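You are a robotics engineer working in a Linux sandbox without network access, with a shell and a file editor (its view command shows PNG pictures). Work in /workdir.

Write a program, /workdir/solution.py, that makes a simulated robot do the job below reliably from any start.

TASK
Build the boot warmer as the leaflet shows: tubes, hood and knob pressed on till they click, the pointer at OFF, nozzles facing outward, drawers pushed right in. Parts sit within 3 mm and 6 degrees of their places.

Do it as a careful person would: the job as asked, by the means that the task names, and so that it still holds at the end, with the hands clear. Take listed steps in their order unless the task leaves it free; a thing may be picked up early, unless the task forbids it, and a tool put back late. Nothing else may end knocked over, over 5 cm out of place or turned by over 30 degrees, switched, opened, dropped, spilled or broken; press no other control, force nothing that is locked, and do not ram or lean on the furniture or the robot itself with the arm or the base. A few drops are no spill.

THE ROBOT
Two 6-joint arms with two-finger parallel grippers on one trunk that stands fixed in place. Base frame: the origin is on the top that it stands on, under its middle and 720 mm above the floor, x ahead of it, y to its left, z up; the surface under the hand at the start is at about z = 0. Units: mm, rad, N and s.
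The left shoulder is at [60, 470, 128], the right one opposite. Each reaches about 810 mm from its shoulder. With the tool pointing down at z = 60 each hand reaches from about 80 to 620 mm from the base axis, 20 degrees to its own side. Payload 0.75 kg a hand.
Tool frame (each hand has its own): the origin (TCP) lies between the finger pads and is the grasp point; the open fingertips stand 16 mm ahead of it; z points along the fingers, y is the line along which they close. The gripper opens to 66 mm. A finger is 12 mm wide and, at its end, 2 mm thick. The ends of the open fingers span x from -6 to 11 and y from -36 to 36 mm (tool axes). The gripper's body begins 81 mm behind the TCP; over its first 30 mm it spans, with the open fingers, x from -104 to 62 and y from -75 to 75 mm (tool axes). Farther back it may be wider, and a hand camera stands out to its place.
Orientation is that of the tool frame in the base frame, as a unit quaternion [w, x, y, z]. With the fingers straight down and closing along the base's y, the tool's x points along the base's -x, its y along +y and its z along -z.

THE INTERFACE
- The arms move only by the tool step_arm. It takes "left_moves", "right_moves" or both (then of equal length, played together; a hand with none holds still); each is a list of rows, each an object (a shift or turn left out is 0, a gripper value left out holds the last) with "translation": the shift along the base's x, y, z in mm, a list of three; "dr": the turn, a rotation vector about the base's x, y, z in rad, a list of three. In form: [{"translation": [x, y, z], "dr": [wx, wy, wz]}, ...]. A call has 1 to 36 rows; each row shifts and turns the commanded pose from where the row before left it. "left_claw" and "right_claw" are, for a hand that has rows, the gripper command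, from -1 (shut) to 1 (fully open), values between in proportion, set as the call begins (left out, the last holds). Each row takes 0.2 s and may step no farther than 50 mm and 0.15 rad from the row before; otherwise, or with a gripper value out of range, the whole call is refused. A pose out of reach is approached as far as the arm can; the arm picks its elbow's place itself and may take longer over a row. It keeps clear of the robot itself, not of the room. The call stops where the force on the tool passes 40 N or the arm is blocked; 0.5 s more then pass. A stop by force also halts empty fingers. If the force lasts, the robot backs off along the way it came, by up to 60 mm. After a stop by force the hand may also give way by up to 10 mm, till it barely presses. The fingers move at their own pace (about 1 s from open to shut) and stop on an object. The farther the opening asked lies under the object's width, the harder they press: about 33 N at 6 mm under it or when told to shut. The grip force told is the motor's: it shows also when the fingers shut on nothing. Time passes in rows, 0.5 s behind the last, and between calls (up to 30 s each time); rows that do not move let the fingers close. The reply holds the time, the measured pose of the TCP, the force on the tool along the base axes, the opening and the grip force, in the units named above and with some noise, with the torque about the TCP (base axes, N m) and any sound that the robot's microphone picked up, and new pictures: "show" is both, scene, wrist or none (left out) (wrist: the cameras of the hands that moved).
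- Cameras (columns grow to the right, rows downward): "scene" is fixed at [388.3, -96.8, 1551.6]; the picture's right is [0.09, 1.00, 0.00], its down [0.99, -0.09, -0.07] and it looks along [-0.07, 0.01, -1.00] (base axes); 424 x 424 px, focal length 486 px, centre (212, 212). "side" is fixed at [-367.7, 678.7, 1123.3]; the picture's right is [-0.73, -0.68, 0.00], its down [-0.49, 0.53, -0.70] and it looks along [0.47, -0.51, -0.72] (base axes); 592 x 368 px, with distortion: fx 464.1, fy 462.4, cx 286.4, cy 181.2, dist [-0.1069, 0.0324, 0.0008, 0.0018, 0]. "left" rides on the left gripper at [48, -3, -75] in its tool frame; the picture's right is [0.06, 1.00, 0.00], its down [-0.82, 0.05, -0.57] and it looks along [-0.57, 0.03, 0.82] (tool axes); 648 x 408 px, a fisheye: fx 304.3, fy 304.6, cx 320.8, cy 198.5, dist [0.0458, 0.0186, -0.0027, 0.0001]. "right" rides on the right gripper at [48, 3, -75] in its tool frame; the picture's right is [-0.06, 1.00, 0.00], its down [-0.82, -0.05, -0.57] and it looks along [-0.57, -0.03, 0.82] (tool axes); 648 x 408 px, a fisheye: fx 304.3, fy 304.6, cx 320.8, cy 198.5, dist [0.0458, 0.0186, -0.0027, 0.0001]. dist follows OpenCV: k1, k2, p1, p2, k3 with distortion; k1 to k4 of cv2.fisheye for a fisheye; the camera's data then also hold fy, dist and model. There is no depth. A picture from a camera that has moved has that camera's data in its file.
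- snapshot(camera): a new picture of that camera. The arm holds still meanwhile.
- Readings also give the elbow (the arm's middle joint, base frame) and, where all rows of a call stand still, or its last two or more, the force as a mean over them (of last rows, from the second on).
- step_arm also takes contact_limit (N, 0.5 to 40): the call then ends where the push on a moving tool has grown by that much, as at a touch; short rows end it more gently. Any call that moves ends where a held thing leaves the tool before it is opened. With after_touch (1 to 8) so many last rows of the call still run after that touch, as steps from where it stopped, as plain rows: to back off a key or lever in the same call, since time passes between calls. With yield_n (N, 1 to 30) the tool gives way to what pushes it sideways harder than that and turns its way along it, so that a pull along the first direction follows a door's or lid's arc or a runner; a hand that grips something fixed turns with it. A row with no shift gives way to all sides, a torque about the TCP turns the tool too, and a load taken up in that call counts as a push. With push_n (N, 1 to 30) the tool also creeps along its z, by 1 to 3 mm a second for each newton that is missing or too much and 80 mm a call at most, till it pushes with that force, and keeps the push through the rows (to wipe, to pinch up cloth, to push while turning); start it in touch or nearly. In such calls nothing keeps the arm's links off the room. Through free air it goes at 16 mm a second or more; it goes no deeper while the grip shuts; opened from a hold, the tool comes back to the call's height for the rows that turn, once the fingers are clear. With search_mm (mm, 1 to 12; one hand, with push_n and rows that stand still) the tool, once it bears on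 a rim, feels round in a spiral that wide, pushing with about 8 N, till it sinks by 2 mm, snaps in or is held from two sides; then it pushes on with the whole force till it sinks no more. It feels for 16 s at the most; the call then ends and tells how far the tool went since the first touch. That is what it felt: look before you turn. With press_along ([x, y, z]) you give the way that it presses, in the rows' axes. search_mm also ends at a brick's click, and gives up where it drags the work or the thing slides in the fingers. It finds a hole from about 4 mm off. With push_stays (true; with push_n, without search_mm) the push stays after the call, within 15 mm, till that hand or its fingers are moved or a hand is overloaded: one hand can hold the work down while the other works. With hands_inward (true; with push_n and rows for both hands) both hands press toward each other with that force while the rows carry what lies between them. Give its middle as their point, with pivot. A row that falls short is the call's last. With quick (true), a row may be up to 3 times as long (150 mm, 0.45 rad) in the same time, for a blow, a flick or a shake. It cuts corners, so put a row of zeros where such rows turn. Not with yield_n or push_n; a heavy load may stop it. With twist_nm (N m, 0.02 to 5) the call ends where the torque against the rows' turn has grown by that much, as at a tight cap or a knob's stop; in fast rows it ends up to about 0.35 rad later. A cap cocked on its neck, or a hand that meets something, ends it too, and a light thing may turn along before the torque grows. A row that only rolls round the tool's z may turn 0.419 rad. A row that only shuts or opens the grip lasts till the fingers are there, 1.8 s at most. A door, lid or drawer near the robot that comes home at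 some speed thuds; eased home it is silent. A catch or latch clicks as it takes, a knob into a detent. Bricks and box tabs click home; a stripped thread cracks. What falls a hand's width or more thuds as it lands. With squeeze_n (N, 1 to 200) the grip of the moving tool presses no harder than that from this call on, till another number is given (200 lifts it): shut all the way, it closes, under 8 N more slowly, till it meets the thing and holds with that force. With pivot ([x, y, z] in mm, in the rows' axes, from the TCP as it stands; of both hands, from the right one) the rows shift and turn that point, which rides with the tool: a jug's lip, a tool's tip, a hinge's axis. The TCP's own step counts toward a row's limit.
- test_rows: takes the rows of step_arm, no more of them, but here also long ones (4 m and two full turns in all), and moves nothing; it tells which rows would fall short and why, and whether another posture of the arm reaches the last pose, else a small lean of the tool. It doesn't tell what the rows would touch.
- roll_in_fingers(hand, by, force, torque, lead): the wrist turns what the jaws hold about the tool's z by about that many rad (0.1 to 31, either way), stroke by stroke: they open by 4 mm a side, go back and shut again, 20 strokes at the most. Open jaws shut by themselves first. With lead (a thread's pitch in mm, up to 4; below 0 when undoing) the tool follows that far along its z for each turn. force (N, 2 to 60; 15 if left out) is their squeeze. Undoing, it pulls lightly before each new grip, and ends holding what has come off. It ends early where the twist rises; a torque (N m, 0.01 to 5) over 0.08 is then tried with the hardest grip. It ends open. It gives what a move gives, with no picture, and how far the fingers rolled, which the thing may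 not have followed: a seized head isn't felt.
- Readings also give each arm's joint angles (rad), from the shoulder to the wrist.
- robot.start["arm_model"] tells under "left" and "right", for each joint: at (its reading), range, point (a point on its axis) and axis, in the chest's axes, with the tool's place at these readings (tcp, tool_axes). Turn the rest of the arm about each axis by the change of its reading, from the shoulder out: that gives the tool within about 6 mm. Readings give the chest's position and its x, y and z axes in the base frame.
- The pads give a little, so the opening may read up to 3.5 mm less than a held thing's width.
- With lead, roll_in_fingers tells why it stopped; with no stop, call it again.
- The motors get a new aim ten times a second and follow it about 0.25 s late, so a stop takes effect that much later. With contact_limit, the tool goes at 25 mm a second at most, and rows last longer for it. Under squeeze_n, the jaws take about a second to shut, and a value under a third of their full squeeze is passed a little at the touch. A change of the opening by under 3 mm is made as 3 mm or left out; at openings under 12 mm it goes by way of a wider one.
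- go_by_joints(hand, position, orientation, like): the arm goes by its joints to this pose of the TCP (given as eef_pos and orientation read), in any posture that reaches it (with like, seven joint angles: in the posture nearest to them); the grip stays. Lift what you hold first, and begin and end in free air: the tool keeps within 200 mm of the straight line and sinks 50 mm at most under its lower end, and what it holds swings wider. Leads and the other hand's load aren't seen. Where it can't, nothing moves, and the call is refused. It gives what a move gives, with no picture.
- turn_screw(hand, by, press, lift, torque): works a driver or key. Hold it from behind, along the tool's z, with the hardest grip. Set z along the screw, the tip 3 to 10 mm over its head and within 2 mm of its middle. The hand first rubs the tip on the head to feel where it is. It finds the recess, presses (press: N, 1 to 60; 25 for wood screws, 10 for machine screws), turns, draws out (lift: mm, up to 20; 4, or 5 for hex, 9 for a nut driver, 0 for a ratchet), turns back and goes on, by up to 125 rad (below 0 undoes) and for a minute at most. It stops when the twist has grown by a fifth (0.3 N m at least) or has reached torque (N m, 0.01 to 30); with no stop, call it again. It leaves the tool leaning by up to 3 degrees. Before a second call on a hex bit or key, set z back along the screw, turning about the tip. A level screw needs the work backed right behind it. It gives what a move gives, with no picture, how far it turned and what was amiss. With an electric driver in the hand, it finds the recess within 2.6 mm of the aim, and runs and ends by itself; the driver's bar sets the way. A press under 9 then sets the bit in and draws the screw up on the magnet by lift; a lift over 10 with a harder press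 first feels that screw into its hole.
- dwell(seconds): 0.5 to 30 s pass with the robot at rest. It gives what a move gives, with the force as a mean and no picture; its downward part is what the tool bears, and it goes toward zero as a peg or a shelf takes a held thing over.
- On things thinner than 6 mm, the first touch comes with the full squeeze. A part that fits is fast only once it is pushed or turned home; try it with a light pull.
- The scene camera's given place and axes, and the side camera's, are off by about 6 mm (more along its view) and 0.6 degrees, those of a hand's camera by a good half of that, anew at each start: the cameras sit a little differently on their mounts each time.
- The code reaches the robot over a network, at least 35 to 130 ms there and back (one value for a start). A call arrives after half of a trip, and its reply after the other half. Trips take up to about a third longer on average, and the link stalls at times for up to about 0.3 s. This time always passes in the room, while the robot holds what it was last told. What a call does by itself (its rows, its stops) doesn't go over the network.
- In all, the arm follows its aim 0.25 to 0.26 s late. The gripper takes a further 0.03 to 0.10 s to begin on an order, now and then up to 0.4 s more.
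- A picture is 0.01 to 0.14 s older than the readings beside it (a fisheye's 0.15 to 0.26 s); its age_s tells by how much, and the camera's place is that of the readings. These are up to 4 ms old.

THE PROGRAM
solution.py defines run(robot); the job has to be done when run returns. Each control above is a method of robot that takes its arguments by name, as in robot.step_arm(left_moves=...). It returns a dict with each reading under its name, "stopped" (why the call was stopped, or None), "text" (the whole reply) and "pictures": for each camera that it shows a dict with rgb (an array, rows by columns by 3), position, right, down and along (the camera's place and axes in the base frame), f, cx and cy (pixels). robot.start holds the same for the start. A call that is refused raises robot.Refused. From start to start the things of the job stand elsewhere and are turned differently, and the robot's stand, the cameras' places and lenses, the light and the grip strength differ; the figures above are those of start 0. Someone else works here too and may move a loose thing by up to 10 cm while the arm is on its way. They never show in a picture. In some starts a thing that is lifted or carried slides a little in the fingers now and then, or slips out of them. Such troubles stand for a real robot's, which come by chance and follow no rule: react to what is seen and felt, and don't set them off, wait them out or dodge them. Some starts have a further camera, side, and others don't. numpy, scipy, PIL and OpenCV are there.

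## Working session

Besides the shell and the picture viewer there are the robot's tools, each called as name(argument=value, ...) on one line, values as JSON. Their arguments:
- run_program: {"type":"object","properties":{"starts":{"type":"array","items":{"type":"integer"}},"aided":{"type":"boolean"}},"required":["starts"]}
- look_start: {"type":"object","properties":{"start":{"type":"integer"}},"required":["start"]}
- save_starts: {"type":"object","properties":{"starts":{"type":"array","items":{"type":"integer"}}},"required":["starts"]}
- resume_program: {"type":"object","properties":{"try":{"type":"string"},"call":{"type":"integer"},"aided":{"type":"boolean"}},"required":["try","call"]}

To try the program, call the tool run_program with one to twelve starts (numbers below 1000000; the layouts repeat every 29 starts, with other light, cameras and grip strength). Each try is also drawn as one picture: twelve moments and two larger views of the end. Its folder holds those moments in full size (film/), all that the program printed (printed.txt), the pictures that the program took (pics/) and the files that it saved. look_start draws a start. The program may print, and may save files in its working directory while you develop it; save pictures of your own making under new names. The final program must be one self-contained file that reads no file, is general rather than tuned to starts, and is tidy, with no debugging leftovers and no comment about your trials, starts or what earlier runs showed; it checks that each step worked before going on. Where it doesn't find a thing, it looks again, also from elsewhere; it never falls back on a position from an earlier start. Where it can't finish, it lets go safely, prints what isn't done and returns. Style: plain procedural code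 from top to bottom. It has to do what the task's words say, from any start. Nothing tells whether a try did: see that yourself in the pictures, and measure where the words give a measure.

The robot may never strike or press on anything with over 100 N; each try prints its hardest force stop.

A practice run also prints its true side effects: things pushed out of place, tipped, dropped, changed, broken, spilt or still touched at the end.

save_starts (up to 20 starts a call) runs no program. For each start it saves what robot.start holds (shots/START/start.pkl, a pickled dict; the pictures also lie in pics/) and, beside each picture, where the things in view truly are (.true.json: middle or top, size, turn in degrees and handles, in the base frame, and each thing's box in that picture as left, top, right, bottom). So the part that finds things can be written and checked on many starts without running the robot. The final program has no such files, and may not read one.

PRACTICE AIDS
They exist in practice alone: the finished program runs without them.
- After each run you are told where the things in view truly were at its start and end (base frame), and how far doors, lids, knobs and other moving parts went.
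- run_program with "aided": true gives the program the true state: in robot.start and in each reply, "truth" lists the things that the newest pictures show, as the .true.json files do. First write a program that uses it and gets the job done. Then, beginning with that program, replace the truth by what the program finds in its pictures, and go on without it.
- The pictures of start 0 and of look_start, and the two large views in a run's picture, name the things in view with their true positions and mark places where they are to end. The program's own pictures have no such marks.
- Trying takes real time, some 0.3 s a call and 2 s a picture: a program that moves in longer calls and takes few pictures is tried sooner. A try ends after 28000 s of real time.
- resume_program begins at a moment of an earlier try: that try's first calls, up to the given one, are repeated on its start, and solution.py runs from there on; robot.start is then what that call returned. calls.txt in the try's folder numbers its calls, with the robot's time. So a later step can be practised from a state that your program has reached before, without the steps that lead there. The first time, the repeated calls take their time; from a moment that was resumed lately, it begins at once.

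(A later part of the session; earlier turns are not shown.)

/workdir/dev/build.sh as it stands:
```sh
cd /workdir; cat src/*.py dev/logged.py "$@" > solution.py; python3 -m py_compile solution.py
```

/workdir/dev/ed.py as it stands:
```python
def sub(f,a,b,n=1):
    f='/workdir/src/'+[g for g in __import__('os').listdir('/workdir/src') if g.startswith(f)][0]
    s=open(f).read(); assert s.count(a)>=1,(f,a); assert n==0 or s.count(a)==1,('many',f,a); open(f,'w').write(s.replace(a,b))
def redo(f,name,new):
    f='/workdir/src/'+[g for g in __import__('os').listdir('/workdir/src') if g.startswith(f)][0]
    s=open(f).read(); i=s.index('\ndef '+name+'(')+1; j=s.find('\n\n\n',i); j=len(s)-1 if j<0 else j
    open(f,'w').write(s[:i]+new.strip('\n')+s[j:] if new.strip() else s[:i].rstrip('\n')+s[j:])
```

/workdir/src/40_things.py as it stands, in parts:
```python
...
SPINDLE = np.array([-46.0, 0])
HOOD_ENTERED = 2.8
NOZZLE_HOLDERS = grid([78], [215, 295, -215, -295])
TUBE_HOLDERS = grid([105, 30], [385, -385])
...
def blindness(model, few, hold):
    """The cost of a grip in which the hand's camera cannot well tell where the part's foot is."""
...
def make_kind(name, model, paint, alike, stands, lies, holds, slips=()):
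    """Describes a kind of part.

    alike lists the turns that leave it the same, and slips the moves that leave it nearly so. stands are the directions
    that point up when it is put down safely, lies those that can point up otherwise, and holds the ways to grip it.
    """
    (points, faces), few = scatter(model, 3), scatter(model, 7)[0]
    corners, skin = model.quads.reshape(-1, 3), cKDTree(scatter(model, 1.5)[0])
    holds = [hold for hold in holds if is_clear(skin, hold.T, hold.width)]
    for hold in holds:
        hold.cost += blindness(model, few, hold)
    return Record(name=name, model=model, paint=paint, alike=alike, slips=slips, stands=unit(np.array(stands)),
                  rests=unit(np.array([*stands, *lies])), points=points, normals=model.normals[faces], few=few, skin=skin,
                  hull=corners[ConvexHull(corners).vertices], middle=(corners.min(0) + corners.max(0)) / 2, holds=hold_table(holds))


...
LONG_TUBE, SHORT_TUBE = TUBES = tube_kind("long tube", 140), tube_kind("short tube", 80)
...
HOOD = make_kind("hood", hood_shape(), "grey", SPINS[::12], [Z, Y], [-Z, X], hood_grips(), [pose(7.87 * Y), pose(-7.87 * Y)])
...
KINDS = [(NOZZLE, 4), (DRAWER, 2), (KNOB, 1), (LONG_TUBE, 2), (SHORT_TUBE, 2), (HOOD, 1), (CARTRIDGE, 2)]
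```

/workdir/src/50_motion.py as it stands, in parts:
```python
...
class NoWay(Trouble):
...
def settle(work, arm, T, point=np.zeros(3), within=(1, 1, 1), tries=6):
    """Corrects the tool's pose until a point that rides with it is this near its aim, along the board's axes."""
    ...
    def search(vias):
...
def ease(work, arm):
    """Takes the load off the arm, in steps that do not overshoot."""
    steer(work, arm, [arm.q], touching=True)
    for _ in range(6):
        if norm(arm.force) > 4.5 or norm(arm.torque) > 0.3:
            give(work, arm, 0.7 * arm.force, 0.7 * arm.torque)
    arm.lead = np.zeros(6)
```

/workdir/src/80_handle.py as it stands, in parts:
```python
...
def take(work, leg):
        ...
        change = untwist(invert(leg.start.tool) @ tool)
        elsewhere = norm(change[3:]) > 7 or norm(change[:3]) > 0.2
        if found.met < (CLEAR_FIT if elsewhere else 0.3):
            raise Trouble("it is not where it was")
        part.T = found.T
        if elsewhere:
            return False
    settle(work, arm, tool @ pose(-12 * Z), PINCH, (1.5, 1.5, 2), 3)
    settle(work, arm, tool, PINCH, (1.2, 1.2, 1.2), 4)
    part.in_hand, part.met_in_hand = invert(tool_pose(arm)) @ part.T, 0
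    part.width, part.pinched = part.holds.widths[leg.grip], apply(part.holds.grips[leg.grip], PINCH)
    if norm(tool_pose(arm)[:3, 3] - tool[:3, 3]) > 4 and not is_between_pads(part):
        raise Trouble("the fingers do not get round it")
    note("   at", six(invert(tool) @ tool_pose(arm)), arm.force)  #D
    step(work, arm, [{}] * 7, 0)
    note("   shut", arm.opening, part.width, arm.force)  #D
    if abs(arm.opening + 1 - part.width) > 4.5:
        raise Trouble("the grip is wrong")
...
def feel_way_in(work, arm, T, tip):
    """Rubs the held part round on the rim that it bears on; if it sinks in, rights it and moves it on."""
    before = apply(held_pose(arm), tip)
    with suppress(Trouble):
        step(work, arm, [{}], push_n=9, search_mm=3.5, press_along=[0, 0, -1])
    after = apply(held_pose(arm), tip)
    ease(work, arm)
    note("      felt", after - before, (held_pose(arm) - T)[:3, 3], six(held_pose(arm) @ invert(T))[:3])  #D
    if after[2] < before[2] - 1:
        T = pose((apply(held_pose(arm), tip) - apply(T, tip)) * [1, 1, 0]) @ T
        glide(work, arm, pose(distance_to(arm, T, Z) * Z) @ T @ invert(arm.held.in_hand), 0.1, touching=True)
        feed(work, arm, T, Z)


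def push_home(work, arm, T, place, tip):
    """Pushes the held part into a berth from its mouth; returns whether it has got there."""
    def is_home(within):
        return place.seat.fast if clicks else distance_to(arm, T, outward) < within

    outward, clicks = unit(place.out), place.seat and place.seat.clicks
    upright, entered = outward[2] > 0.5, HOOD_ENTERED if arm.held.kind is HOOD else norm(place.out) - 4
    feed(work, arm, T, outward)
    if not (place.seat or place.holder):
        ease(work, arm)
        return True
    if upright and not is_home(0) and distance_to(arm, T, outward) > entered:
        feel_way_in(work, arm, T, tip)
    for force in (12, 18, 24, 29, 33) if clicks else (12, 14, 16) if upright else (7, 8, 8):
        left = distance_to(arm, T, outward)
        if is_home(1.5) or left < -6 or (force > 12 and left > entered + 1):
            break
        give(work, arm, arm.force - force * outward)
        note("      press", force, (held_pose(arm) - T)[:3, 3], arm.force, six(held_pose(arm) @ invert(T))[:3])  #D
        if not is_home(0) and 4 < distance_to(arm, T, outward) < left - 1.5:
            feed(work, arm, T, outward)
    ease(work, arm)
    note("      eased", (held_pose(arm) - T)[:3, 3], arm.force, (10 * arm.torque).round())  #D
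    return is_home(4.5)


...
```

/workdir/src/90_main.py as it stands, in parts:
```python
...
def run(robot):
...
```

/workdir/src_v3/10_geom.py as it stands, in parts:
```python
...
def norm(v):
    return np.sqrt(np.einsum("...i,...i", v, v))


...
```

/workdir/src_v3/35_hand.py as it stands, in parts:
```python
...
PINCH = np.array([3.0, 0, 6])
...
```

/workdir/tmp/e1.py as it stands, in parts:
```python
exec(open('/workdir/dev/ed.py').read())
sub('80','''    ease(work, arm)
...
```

View /workdir/tmp/a.png

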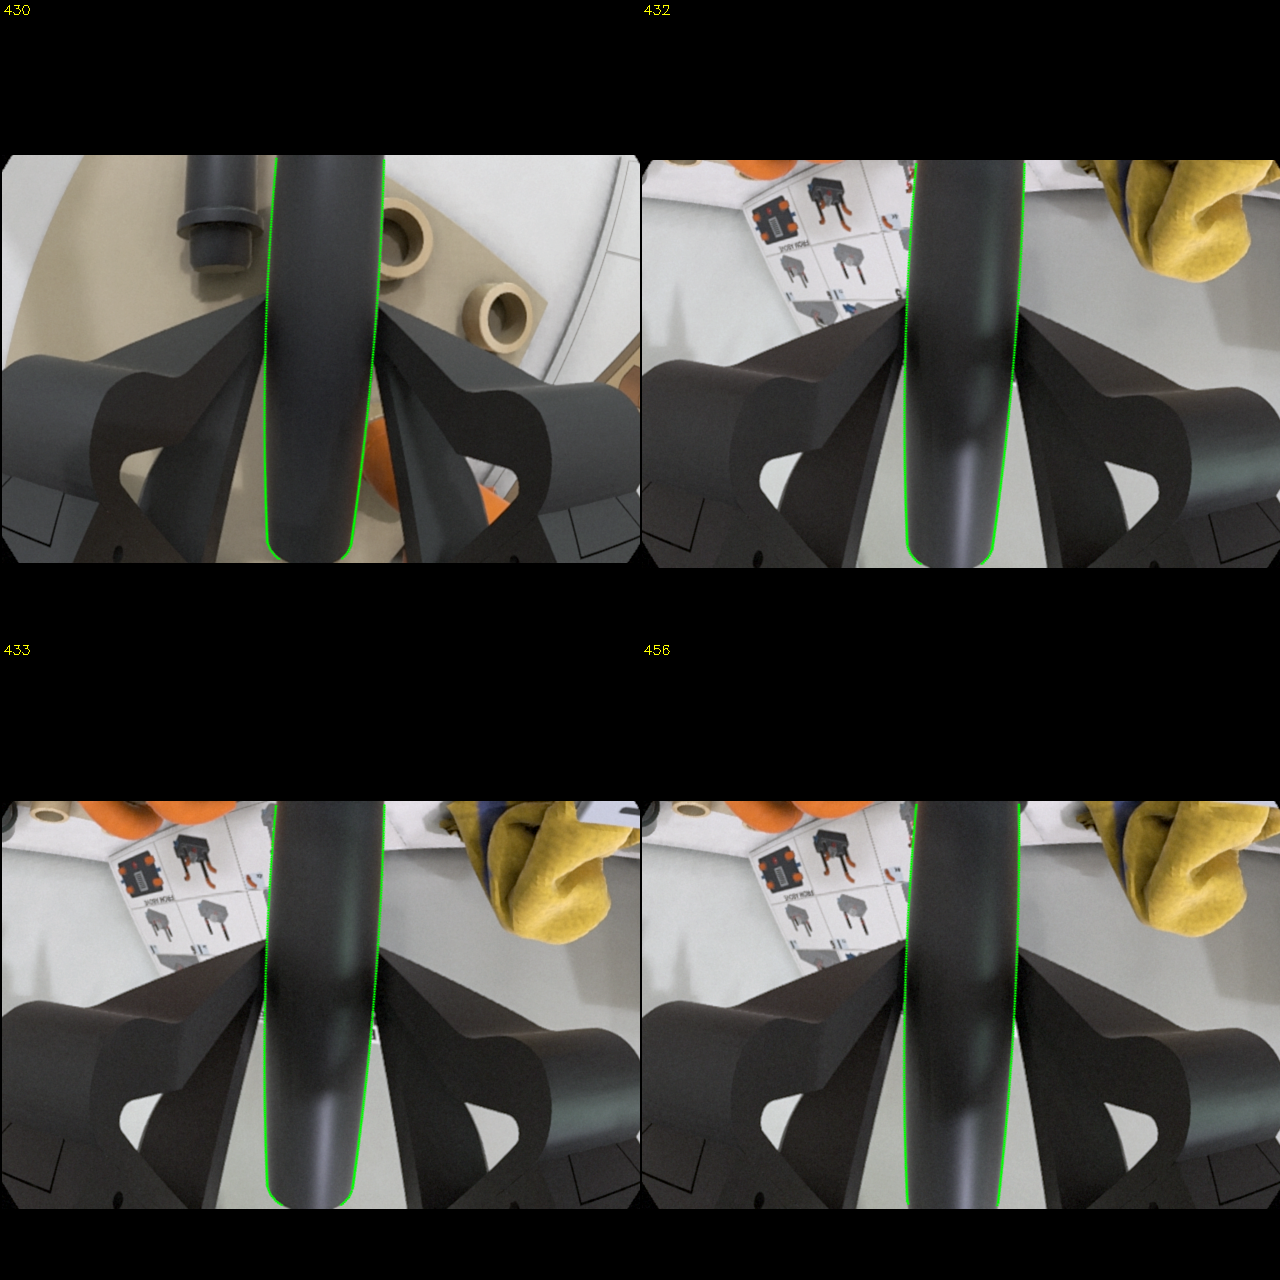

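```bash
cd /workdir && export OMP_NUM_THREADS=1 OPENBLAS_NUM_THREADS=1 && cat > tmp/p1.py <<'E'
import re,glob
exec(open('/workdir/dev/run.py').read())
for k,_ in KINDS:
    b=np.array([blindness(k.model,k.few,h) for h in k.holds.rows]); print(k.name,len(b),np.histogram(b[k.holds.firm],[0,.5,1,1.5,2,2.5,3,3.5,9])[0])
rows=[]
for f in sorted(glob.glob('runs/02[013]*/out.txt')):
    leg=None; att=None
    for l in open(f):
        if l.startswith('== '): leg=l.split()
        if ' mouth ' in l: att=dict(p=[],snap=False,leg=leg,f=f); rows.append(att)
        if att and ' press ' in l: att['p'].append(float(re.search(r'\[([^\]]*)\]',l).group(1).split()[2]))
        if att and 'snap' in l: att['snap']=True
for r in rows:
    if 'tube' in r['leg'] and 'seat' in r['leg'] and (not r['snap'] or (r['p'] and r['p'][0]>3)): print(r['f'][5:16],' '.join(r['leg'][1:2]+r['leg'][3:10]),r['snap'],r['p'])
print(sum('tube' in r['leg'] and 'seat' in r['leg'] for r in rows))
E
python3 tmp/p1.py
```

```text
nozzle 943 [758  73  46  30  20  11   3   2]
drawer 94 [27  5  0  0  0  0  0  0]
knob 504 [359  25   0   0   0   0   0   0]
long tube 140 [45 16 14  3 12 13 32  5]
short tube 76 [48  6  8  3  3  8  0  0]
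hood 326 [160   8   2  16   6   0   0   0]
cartridge 248 [221  11  16   0   0   0   0   0]
021_start47 #455 short tube left cost 1.5 grip 44 True [3.8, 3.2, 3.2, 3.1, 2.7]
021_start49 #399 long tube left cost 1.7 grip 60 False [16.0]
023_start39 #357 long tube right cost 1.2 grip 42 False [16.0]
023_start39 #414 long tube left cost 4.0 grip 86 False [11.8, 11.5, 10.8, 10.0, 8.9]
023_start39 #414 long tube left cost 4.0 grip 86 False [9.8, 9.3, 9.0, 8.7, 7.4]
023_start39 #414 long tube left cost 4.0 grip 86 False [8.4, 8.2, 7.9, 7.6, 7.4]
023_start39 #414 long tube left cost 4.0 grip 86 False []
023_start39 #414 long tube left cost 4.0 grip 86 False [7.8, 7.5, 7.3, 6.7, 4.7]
023_start39 #414 long tube left cost 4.0 grip 86 False []
023_start42 #383 long tube right cost 1.4 grip 105 True [3.2, 3.0, 2.3]
023_start42 #421 short tube right cost 1.0 grip 42 True [3.1, 2.9, 2.0]
023_start46 #337 long tube left cost 0.5 grip 51 True [4.8, 4.7, 3.4]
023_start52 #358 short tube left cost 0.7 grip 22 False [2.3, 2.2, 2.0, 1.7, 0.8]
101
```

```bash
cd /workdir && export OMP_NUM_THREADS=1 OPENBLAS_NUM_THREADS=1 && cat > tmp/e.py <<'E'
exec(open('/workdir/dev/ed.py').read())
sub('80','''    settle(work, arm, tool, PINCH, (1.2, 1.2, 1.2), 4)
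''','''    with suppress(Trouble):
        settle(work, arm, tool, PINCH, (1.2, 1.2, 1.2), 4)
    if norm(arm.force) > 10:
        ease(work, arm)
''')
sub('80','HOOD_ENTERED if arm.held.kind is HOOD else norm(place.out) - 4','ENTERED.get(arm.held.kind, norm(place.out) - 4)')
sub('80','''[:21]
''','''[:21]
ENTERED = {HOOD: 2.8, LONG_TUBE: 8, SHORT_TUBE: 8}  # a part this near its place has passed the rim
''')
sub('40','HOOD_ENTERED = 2.8\n','')
sub('40','''        hold.cost += blindness(model, few, hold)
''','''        blind = blindness(model, few, hold)
        hold.cost, hold.firm = hold.cost + blind, hold.firm and blind < 2.8
''')
E
python3 tmp/e.py && sh dev/build.sh && cat tmp/mc.py | head -60 && time MODE=lay python3 tmp/mc.py 10 2>&1 | tail -5
```

```text
__name__='x'; exec(open('/workdir/tmp/pl1.py').read())
def note(*a): pass
LAY=sorted(int(f.split('parts')[1][:-4]) for f in glob.glob('/workdir/tmp/parts*.pkl'))
def prep(s):
    w=world(s); w.failures=[]; w.B=Bof(s); return w
def seated(work,kind):
    for st in work.steps:
        if st[0].kind is kind: return st
        for x in st:
            c=[p for p in work.parts if p.kind is x.kind and not p.seat]
            if not c: continue
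            p=min(c,key=lambda p:norm(p.T[:3,3]-x.T[:3,3])); p.T=x.T; p.seat=x; x.part=p
def toss(work,p,dice,drop):
    mid=apply(p.T,p.kind.middle); cloud=part_cloud(work,[p])
    for _ in range(300):
        a=dice.uniform(0,6.28); r=dice.uniform(10,100); at=mid[:2]+r*np.array([np.cos(a),np.sin(a)])
        ups=p.kind.rests if drop else p.kind.stands[:1] if p.kind in (HOOD,CARTRIDGE) else p.kind.stands
        if p.kind in TUBES or p.kind is NOZZLE: ups=p.kind.stands
        if p.kind is DRAWER: ups=ups[:2]
        if p.kind is HOOD: ups=ups[:3]
        up=ups[dice.integers(len(ups))]; T=pose([*at,9*(abs(at[0])<145 and abs(at[1])<420)],dice.uniform(0,6.28)*Z)@resting(p.kind,up)
        P=apply(T,p.kind.points)
        if support_gap(work,P).min()>-.5 and room_gap(work,P).min()>2 and nearest(cloud,P,10)[0].min()>3 and abs(P[:,1]).max()<615 and (P[:,0]+work.B[0]).min()>20: p.T=T; return up
def play(work,seats,only=None,most=11):
    line=[]
    for k in range(most):
        free=[x for x in seats if not x.part]; parts=[p for p in work.parts if p.kind is seats[0].kind and not p.seat and only in (None,p)]
        if not free or not parts: return True,line
        t0=time.time()
        try: leg=choose(work,parts,free)
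        except NoWay as e:
            if line.count('vary')<3:
                line.append('vary'); [vary_holds(work,p) for p in parts]; continue
            line.append('!!NOWAY %s %s'%(SH[parts[0].kind.name],[apply(p.T,p.kind.middle).astype(int) for p in parts])); return False,line
        dt=time.time()-t0; arm,part=leg.arm,leg.part; G=part.holds.grips[leg.grip]; o=work.arms[OTHER[arm.hand]]; o.q=rest_posture(o,0); bad=''
        q=solve(arm,leg.start.tool@pose(-60*Z))
        if route(work,arm,q,leg.start.opening) is None: bad+='!R1'
        arm.q=solve(arm,pose(LIFT)@leg.start.tool); q=solve(arm,pose(leg.end.place.way)@leg.end.tool)
        if route(work,arm,q,part.holds.widths[leg.grip],apply(invert(G),part.kind.few),[part]) is None: bad+='!R2'
        arm.q=solve(arm,leg.end.tool@pose(-60*Z)); pl=leg.end.place; part.T=pl.T@leg.end.turn
        if pl.seat: pl.seat.part,part.seat=part,pl.seat
        line.append('%s%s%s:%.1f/%.0f%s%s'%(SH[part.kind.name],arm.hand[0],'' if pl.seat else '>h' if pl.holder else '>f',leg.cost,lean(G),bad,'(%.0fs)'%dt if dt>8 else ''))
    return not [p for p in work.parts if p.kind is seats[0].kind and not p.seat and only in (None,p)],line+['END']
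def case(seed):
    dice=np.random.default_rng(seed); s=LAY[dice.integers(len(LAY))]; kind=KINDS[seed%7][0]; work=prep(s); seats=seated(work,kind)
    c=[p for p in work.parts if p.kind is kind]
    if not c: return None
    p=c[dice.integers(len(c))]; up=toss(work,p,dice,seed//7%2); return work,seats,p,s,up
if os.environ.get('MODE')=='lay':
  for s in map(int,sys.argv[1:]):
    if s not in LAY: continue
    work=prep(s); t0=time.time(); L=[]
    for seats in work.steps: L+=play(work,seats,most=12)[1]
    print(s,'%.0fs'%(time.time()-t0),' '.join(L),flush=True)
if os.environ.get('MODE')=='mc':
  for seed in (range(*map(int,sys.argv[1:3])) if sys.argv[1]!='l' else map(int,sys.argv[2:])):
    c=case(seed)
    if not c or c[4] is None: continue
    work,seats,p,s,up=c; at=apply(p.T,p.kind.middle).astype(int); t0=time.time(); ok,line=play(work,seats,p)
    print('ok ' if ok else 'BAD',seed,'lay',s,SH[p.kind.name],at,up.round(1),'%.0fs'%(time.time()-t0),' '.join(line),flush=True)
10 15s Dr:0.2/15 Cl>f:2.8/0 Dl:0.5/15 Cr:0.6/15 Cr:0.7/15 Hl:3.8/45 Kr:0.6/15 Lr:1.4/75 Ll:2.1/75 Sl:1.0/55 Sr:1.1/75 Nl:0.0/15 Nr:1.1/8 Nr:1.9/58 Nl>h:7.9/90 Nr:0.6/30
real	0m22.166s
user	0m22.013s
sys	0m0.147s
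```

```bash
cd /workdir && export OMP_NUM_THREADS=1 OPENBLAS_NUM_THREADS=1 && (MODE=lay timeout 550 python3 tmp/mc.py $(seq 0 2 28) > tmp/l0.txt 2>&1 & MODE=lay timeout 550 python3 tmp/mc.py $(seq 1 2 28) > tmp/l1.txt 2>&1; wait); cat tmp/l0.txt tmp/l1.txt | sort -n | sed 's/ [DCHK][lr]:[0-9.]*\/[0-9]*//g' | cut -c1-200
```

```text
0 22s Cr>f:5.5/90 Lr:0.5/15 Nl>h:2.5/7 Ll:1.1/55 Sl:0.6/45 Sr:1.1/75 Nl:0.0/15 Nr:0.0/15 Nr:2.3/60 Nl>h:5.2/60 Nl:0.6/30
1 18s Nr>f:7.3/90 Ll:0.5/15 Lr:1.0/65 Sl:0.7/55 Sr:1.1/65 Nr:0.0/15 Nl:0.0/15 Nl:2.6/75 Nr>h:7.8/90 Nl:2.4/45
2 20s Cl>f:3.0/0 Lr:1.5/75 Nl>h:2.5/7 Ll:1.8/75 Sl:0.5/45 Sr:0.8/55 Nl:0.0/15 Nr:0.0/15 Nr:1.4/66 Nl>f:12.0/133 Nr:3.2/93
3 11s Dr>f:6.8/0 Nr>h:3.0/47 Ll:0.5/15 Lr:1.3/65 Sr:0.2/15 Sl:1.4/75 Nr:0.0/15 Nl:0.0/15 Nl:1.7/24 Nr:5.2/75
4 21s Cl>f:8.4/120 Ll:0.5/15 Lr:2.3/90 Sr:0.2/15 Sl:1.4/75 Nl:1.5/30 Nl:1.9/82 Nr>h:4.3/60 Nr:0.8/51 Nr>f:10.3/105 Nl:3.2/81
5 18s Dr>f:6.6/0 Nr>f:7.7/75 Ll:0.5/15 Lr:2.3/75 Sr:1.1/75 Sl:1.4/75 Nl:0.0/15 Nr:0.0/15 Nl:1.6/22 Nr>h:4.3/75 Nr:0.6/30
6 25s Nr>h:4.2/60 Ll:1.0/65 Lr:1.5/65 Sl:0.6/45 Sr:1.1/65 Nr:0.7/51 Nr:3.3/75 Nl>h:7.7/90 Nr:0.7/0 Nl>h:13.3/95 Nr>h:3.2/26 Nr:0.6/30
7 20s Cr>f:2.8/0 Lr>h:3.3/55 Lr:0.5/15 Ll:1.6/65 Sl:0.8/55 Nr:0.0/15 Nl:0.4/7 Nl:3.6/60 Nr>f:10.2/90 Nr:3.0/79
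8 10s Ll:0.8/55 Lr:1.1/65 Sl:0.7/45 Sr:0.9/65 Nl:0.0/15 Nr:0.4/7 Nr:2.6/75 Nl:6.8/90
9 11s Ll:0.5/15 Lr:1.4/65 Sl:0.7/55 Sr:1.7/55 Nl:0.0/15 Nr:0.0/15 Nr:2.4/75 Nl>f:11.0/105 Nl:3.1/81
10 13s Cl>f:2.8/0 Lr:1.4/75 Ll:2.1/75 Sl:1.0/55 Sr:1.1/75 Nl:0.0/15 Nr:1.1/8 Nr:1.9/58 Nl>h:7.9/90 Nr:0.6/30
11 13s Hl>f:2.3/30 Lr:0.5/15 Ll:0.8/45 Sl:0.2/15 Sr:1.1/45 Nr:2.2/90 Nl:2.3/75 Nr:2.7/75 Nl:6.4/95
12 18s Nl>h:5.1/57 Kr>f:3.2/38 Ll:1.0/55 Nr>h:2.4/21 Lr:1.4/75 Sr:1.1/75 Sl:1.3/75 Nr:0.0/15 Nr:0.5/36 Nl:2.9/26 Nl>h:10.9/90 Nr:2.4/45
13 24s Dr>f:2.4/15 Cr>f:2.8/0 Ll:1.0/65 Lr:1.1/55 Sr:1.0/65 Sl:1.1/45 Nl:0.0/15 Nl:3.7/60 Nr>f:10.8/105 Nr:2.6/79 Nr>f:13.2/105 Nr:3.2/93
14 21s Nr>f:7.2/90 Ll:0.5/15 Lr:1.4/65 Sr:0.6/45 Sl:0.6/45 Nr:0.0/15 Nl:1.3/66 Nr>h:4.3/60 Nl:0.3/0 Nl>f:9.4/105 Nl:3.2/90
15 22s Dr>f:8.3/0 Nr>f:7.1/90 Lr:1.2/65 Ll:1.3/55 Sl:0.7/55 Sr:1.3/75 Nl:0.0/15 Nr:2.1/75 Nl:3.2/60 Nr>h:8.4/86 Nl:0.6/30
16 10s Lr:0.5/15 Ll:0.8/55 Sl:0.6/45 Sr:1.2/75 Nl:0.0/15 Nr:2.0/60 Nr:2.1/75 Nl>f:13.9/134 Nr:2.7/75
17 22s Nr>f:7.1/75 Sl>h:3.0/55 Lr:0.5/15 Ll:0.5/15 Sl:0.2/15 Sr:1.2/75 Nl:0.0/15 Nr:1.9/55 Nr:2.3/75 Nl>h:4.6/45 Nl:0.5/36
18 22s Hl>f:2.3/30 Ll:0.8/45 Lr:1.0/65 Sr:1.1/65 Sl:1.7/75 Nl:0.1/15 Nl:1.7/51 Nr:4.4/75 Nr>h:9.0/81 Nl:3.0/79
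19 17s Lr:0.5/15 Ll:0.5/15 Sr:1.0/65 Sl:1.3/75 Nr:0.0/15 Nl:2.1/60 Nl:2.7/75 Nr>f:9.6/105 Nr:3.0/79
20 17s Cr>f:2.8/0 Nr>h:5.6/67 Lr:1.4/75 Ll:1.6/75 Sl:0.7/45 Sr:1.1/75 Nr:0.0/15 Nl:0.0/15 Nl:3.7/67 Nr:6.7/95
21 20s Dr>f:2.8/0 Dl>f:8.5/0 Nr>f:7.1/90 Kr>f:3.4/38 Ll:0.8/55 Lr:1.4/75 Sl:0.7/45 Nl:0.0/15 Nr:0.1/15 Nl:0.4/15 Nr:2.3/60
22 22s Cl>f:3.0/0 Lr:0.5/15 Ll:3.9/90 Sr:1.0/65 Nl>h:2.5/7 Sl:2.9/90 Nl:0.0/15 Nr:0.0/15 Nr:3.7/75 vary Nl>f:12.0/107 Nl:3.0/79
23 10s Ll:1.0/45 Lr:4.4/78 Sl:0.9/45 Sr:1.5/90 Nl:0.0/15 Nr:0.0/15 Nr:2.8/60 Nl>h:9.0/80 Nl:0.7/30
24 20s Kr>f:3.2/38 Lr:1.5/75 Sl:0.7/45 Sl:0.6/45 Nl:0.0/15 Nr:2.9/81 Nr:4.2/75 Nl>f:12.0/105 Nr:2.7/90
25 14s Dr>f:3.3/0 Lr:1.7/75 Ll:2.0/75 Sl:0.2/15 Sr:1.1/75 Nr:0.0/15 Nl:2.8/60 Nl:3.3/90 Nr>f:10.0/105 Nl:3.4/81
26 12s Ll:0.5/15 Lr:1.8/75 Sr:0.6/45 Sl:3.4/75 Nl:0.0/15 Nr:0.0/15 Nr:0.6/15 Nl>h:4.8/67 Nl:0.6/30
```

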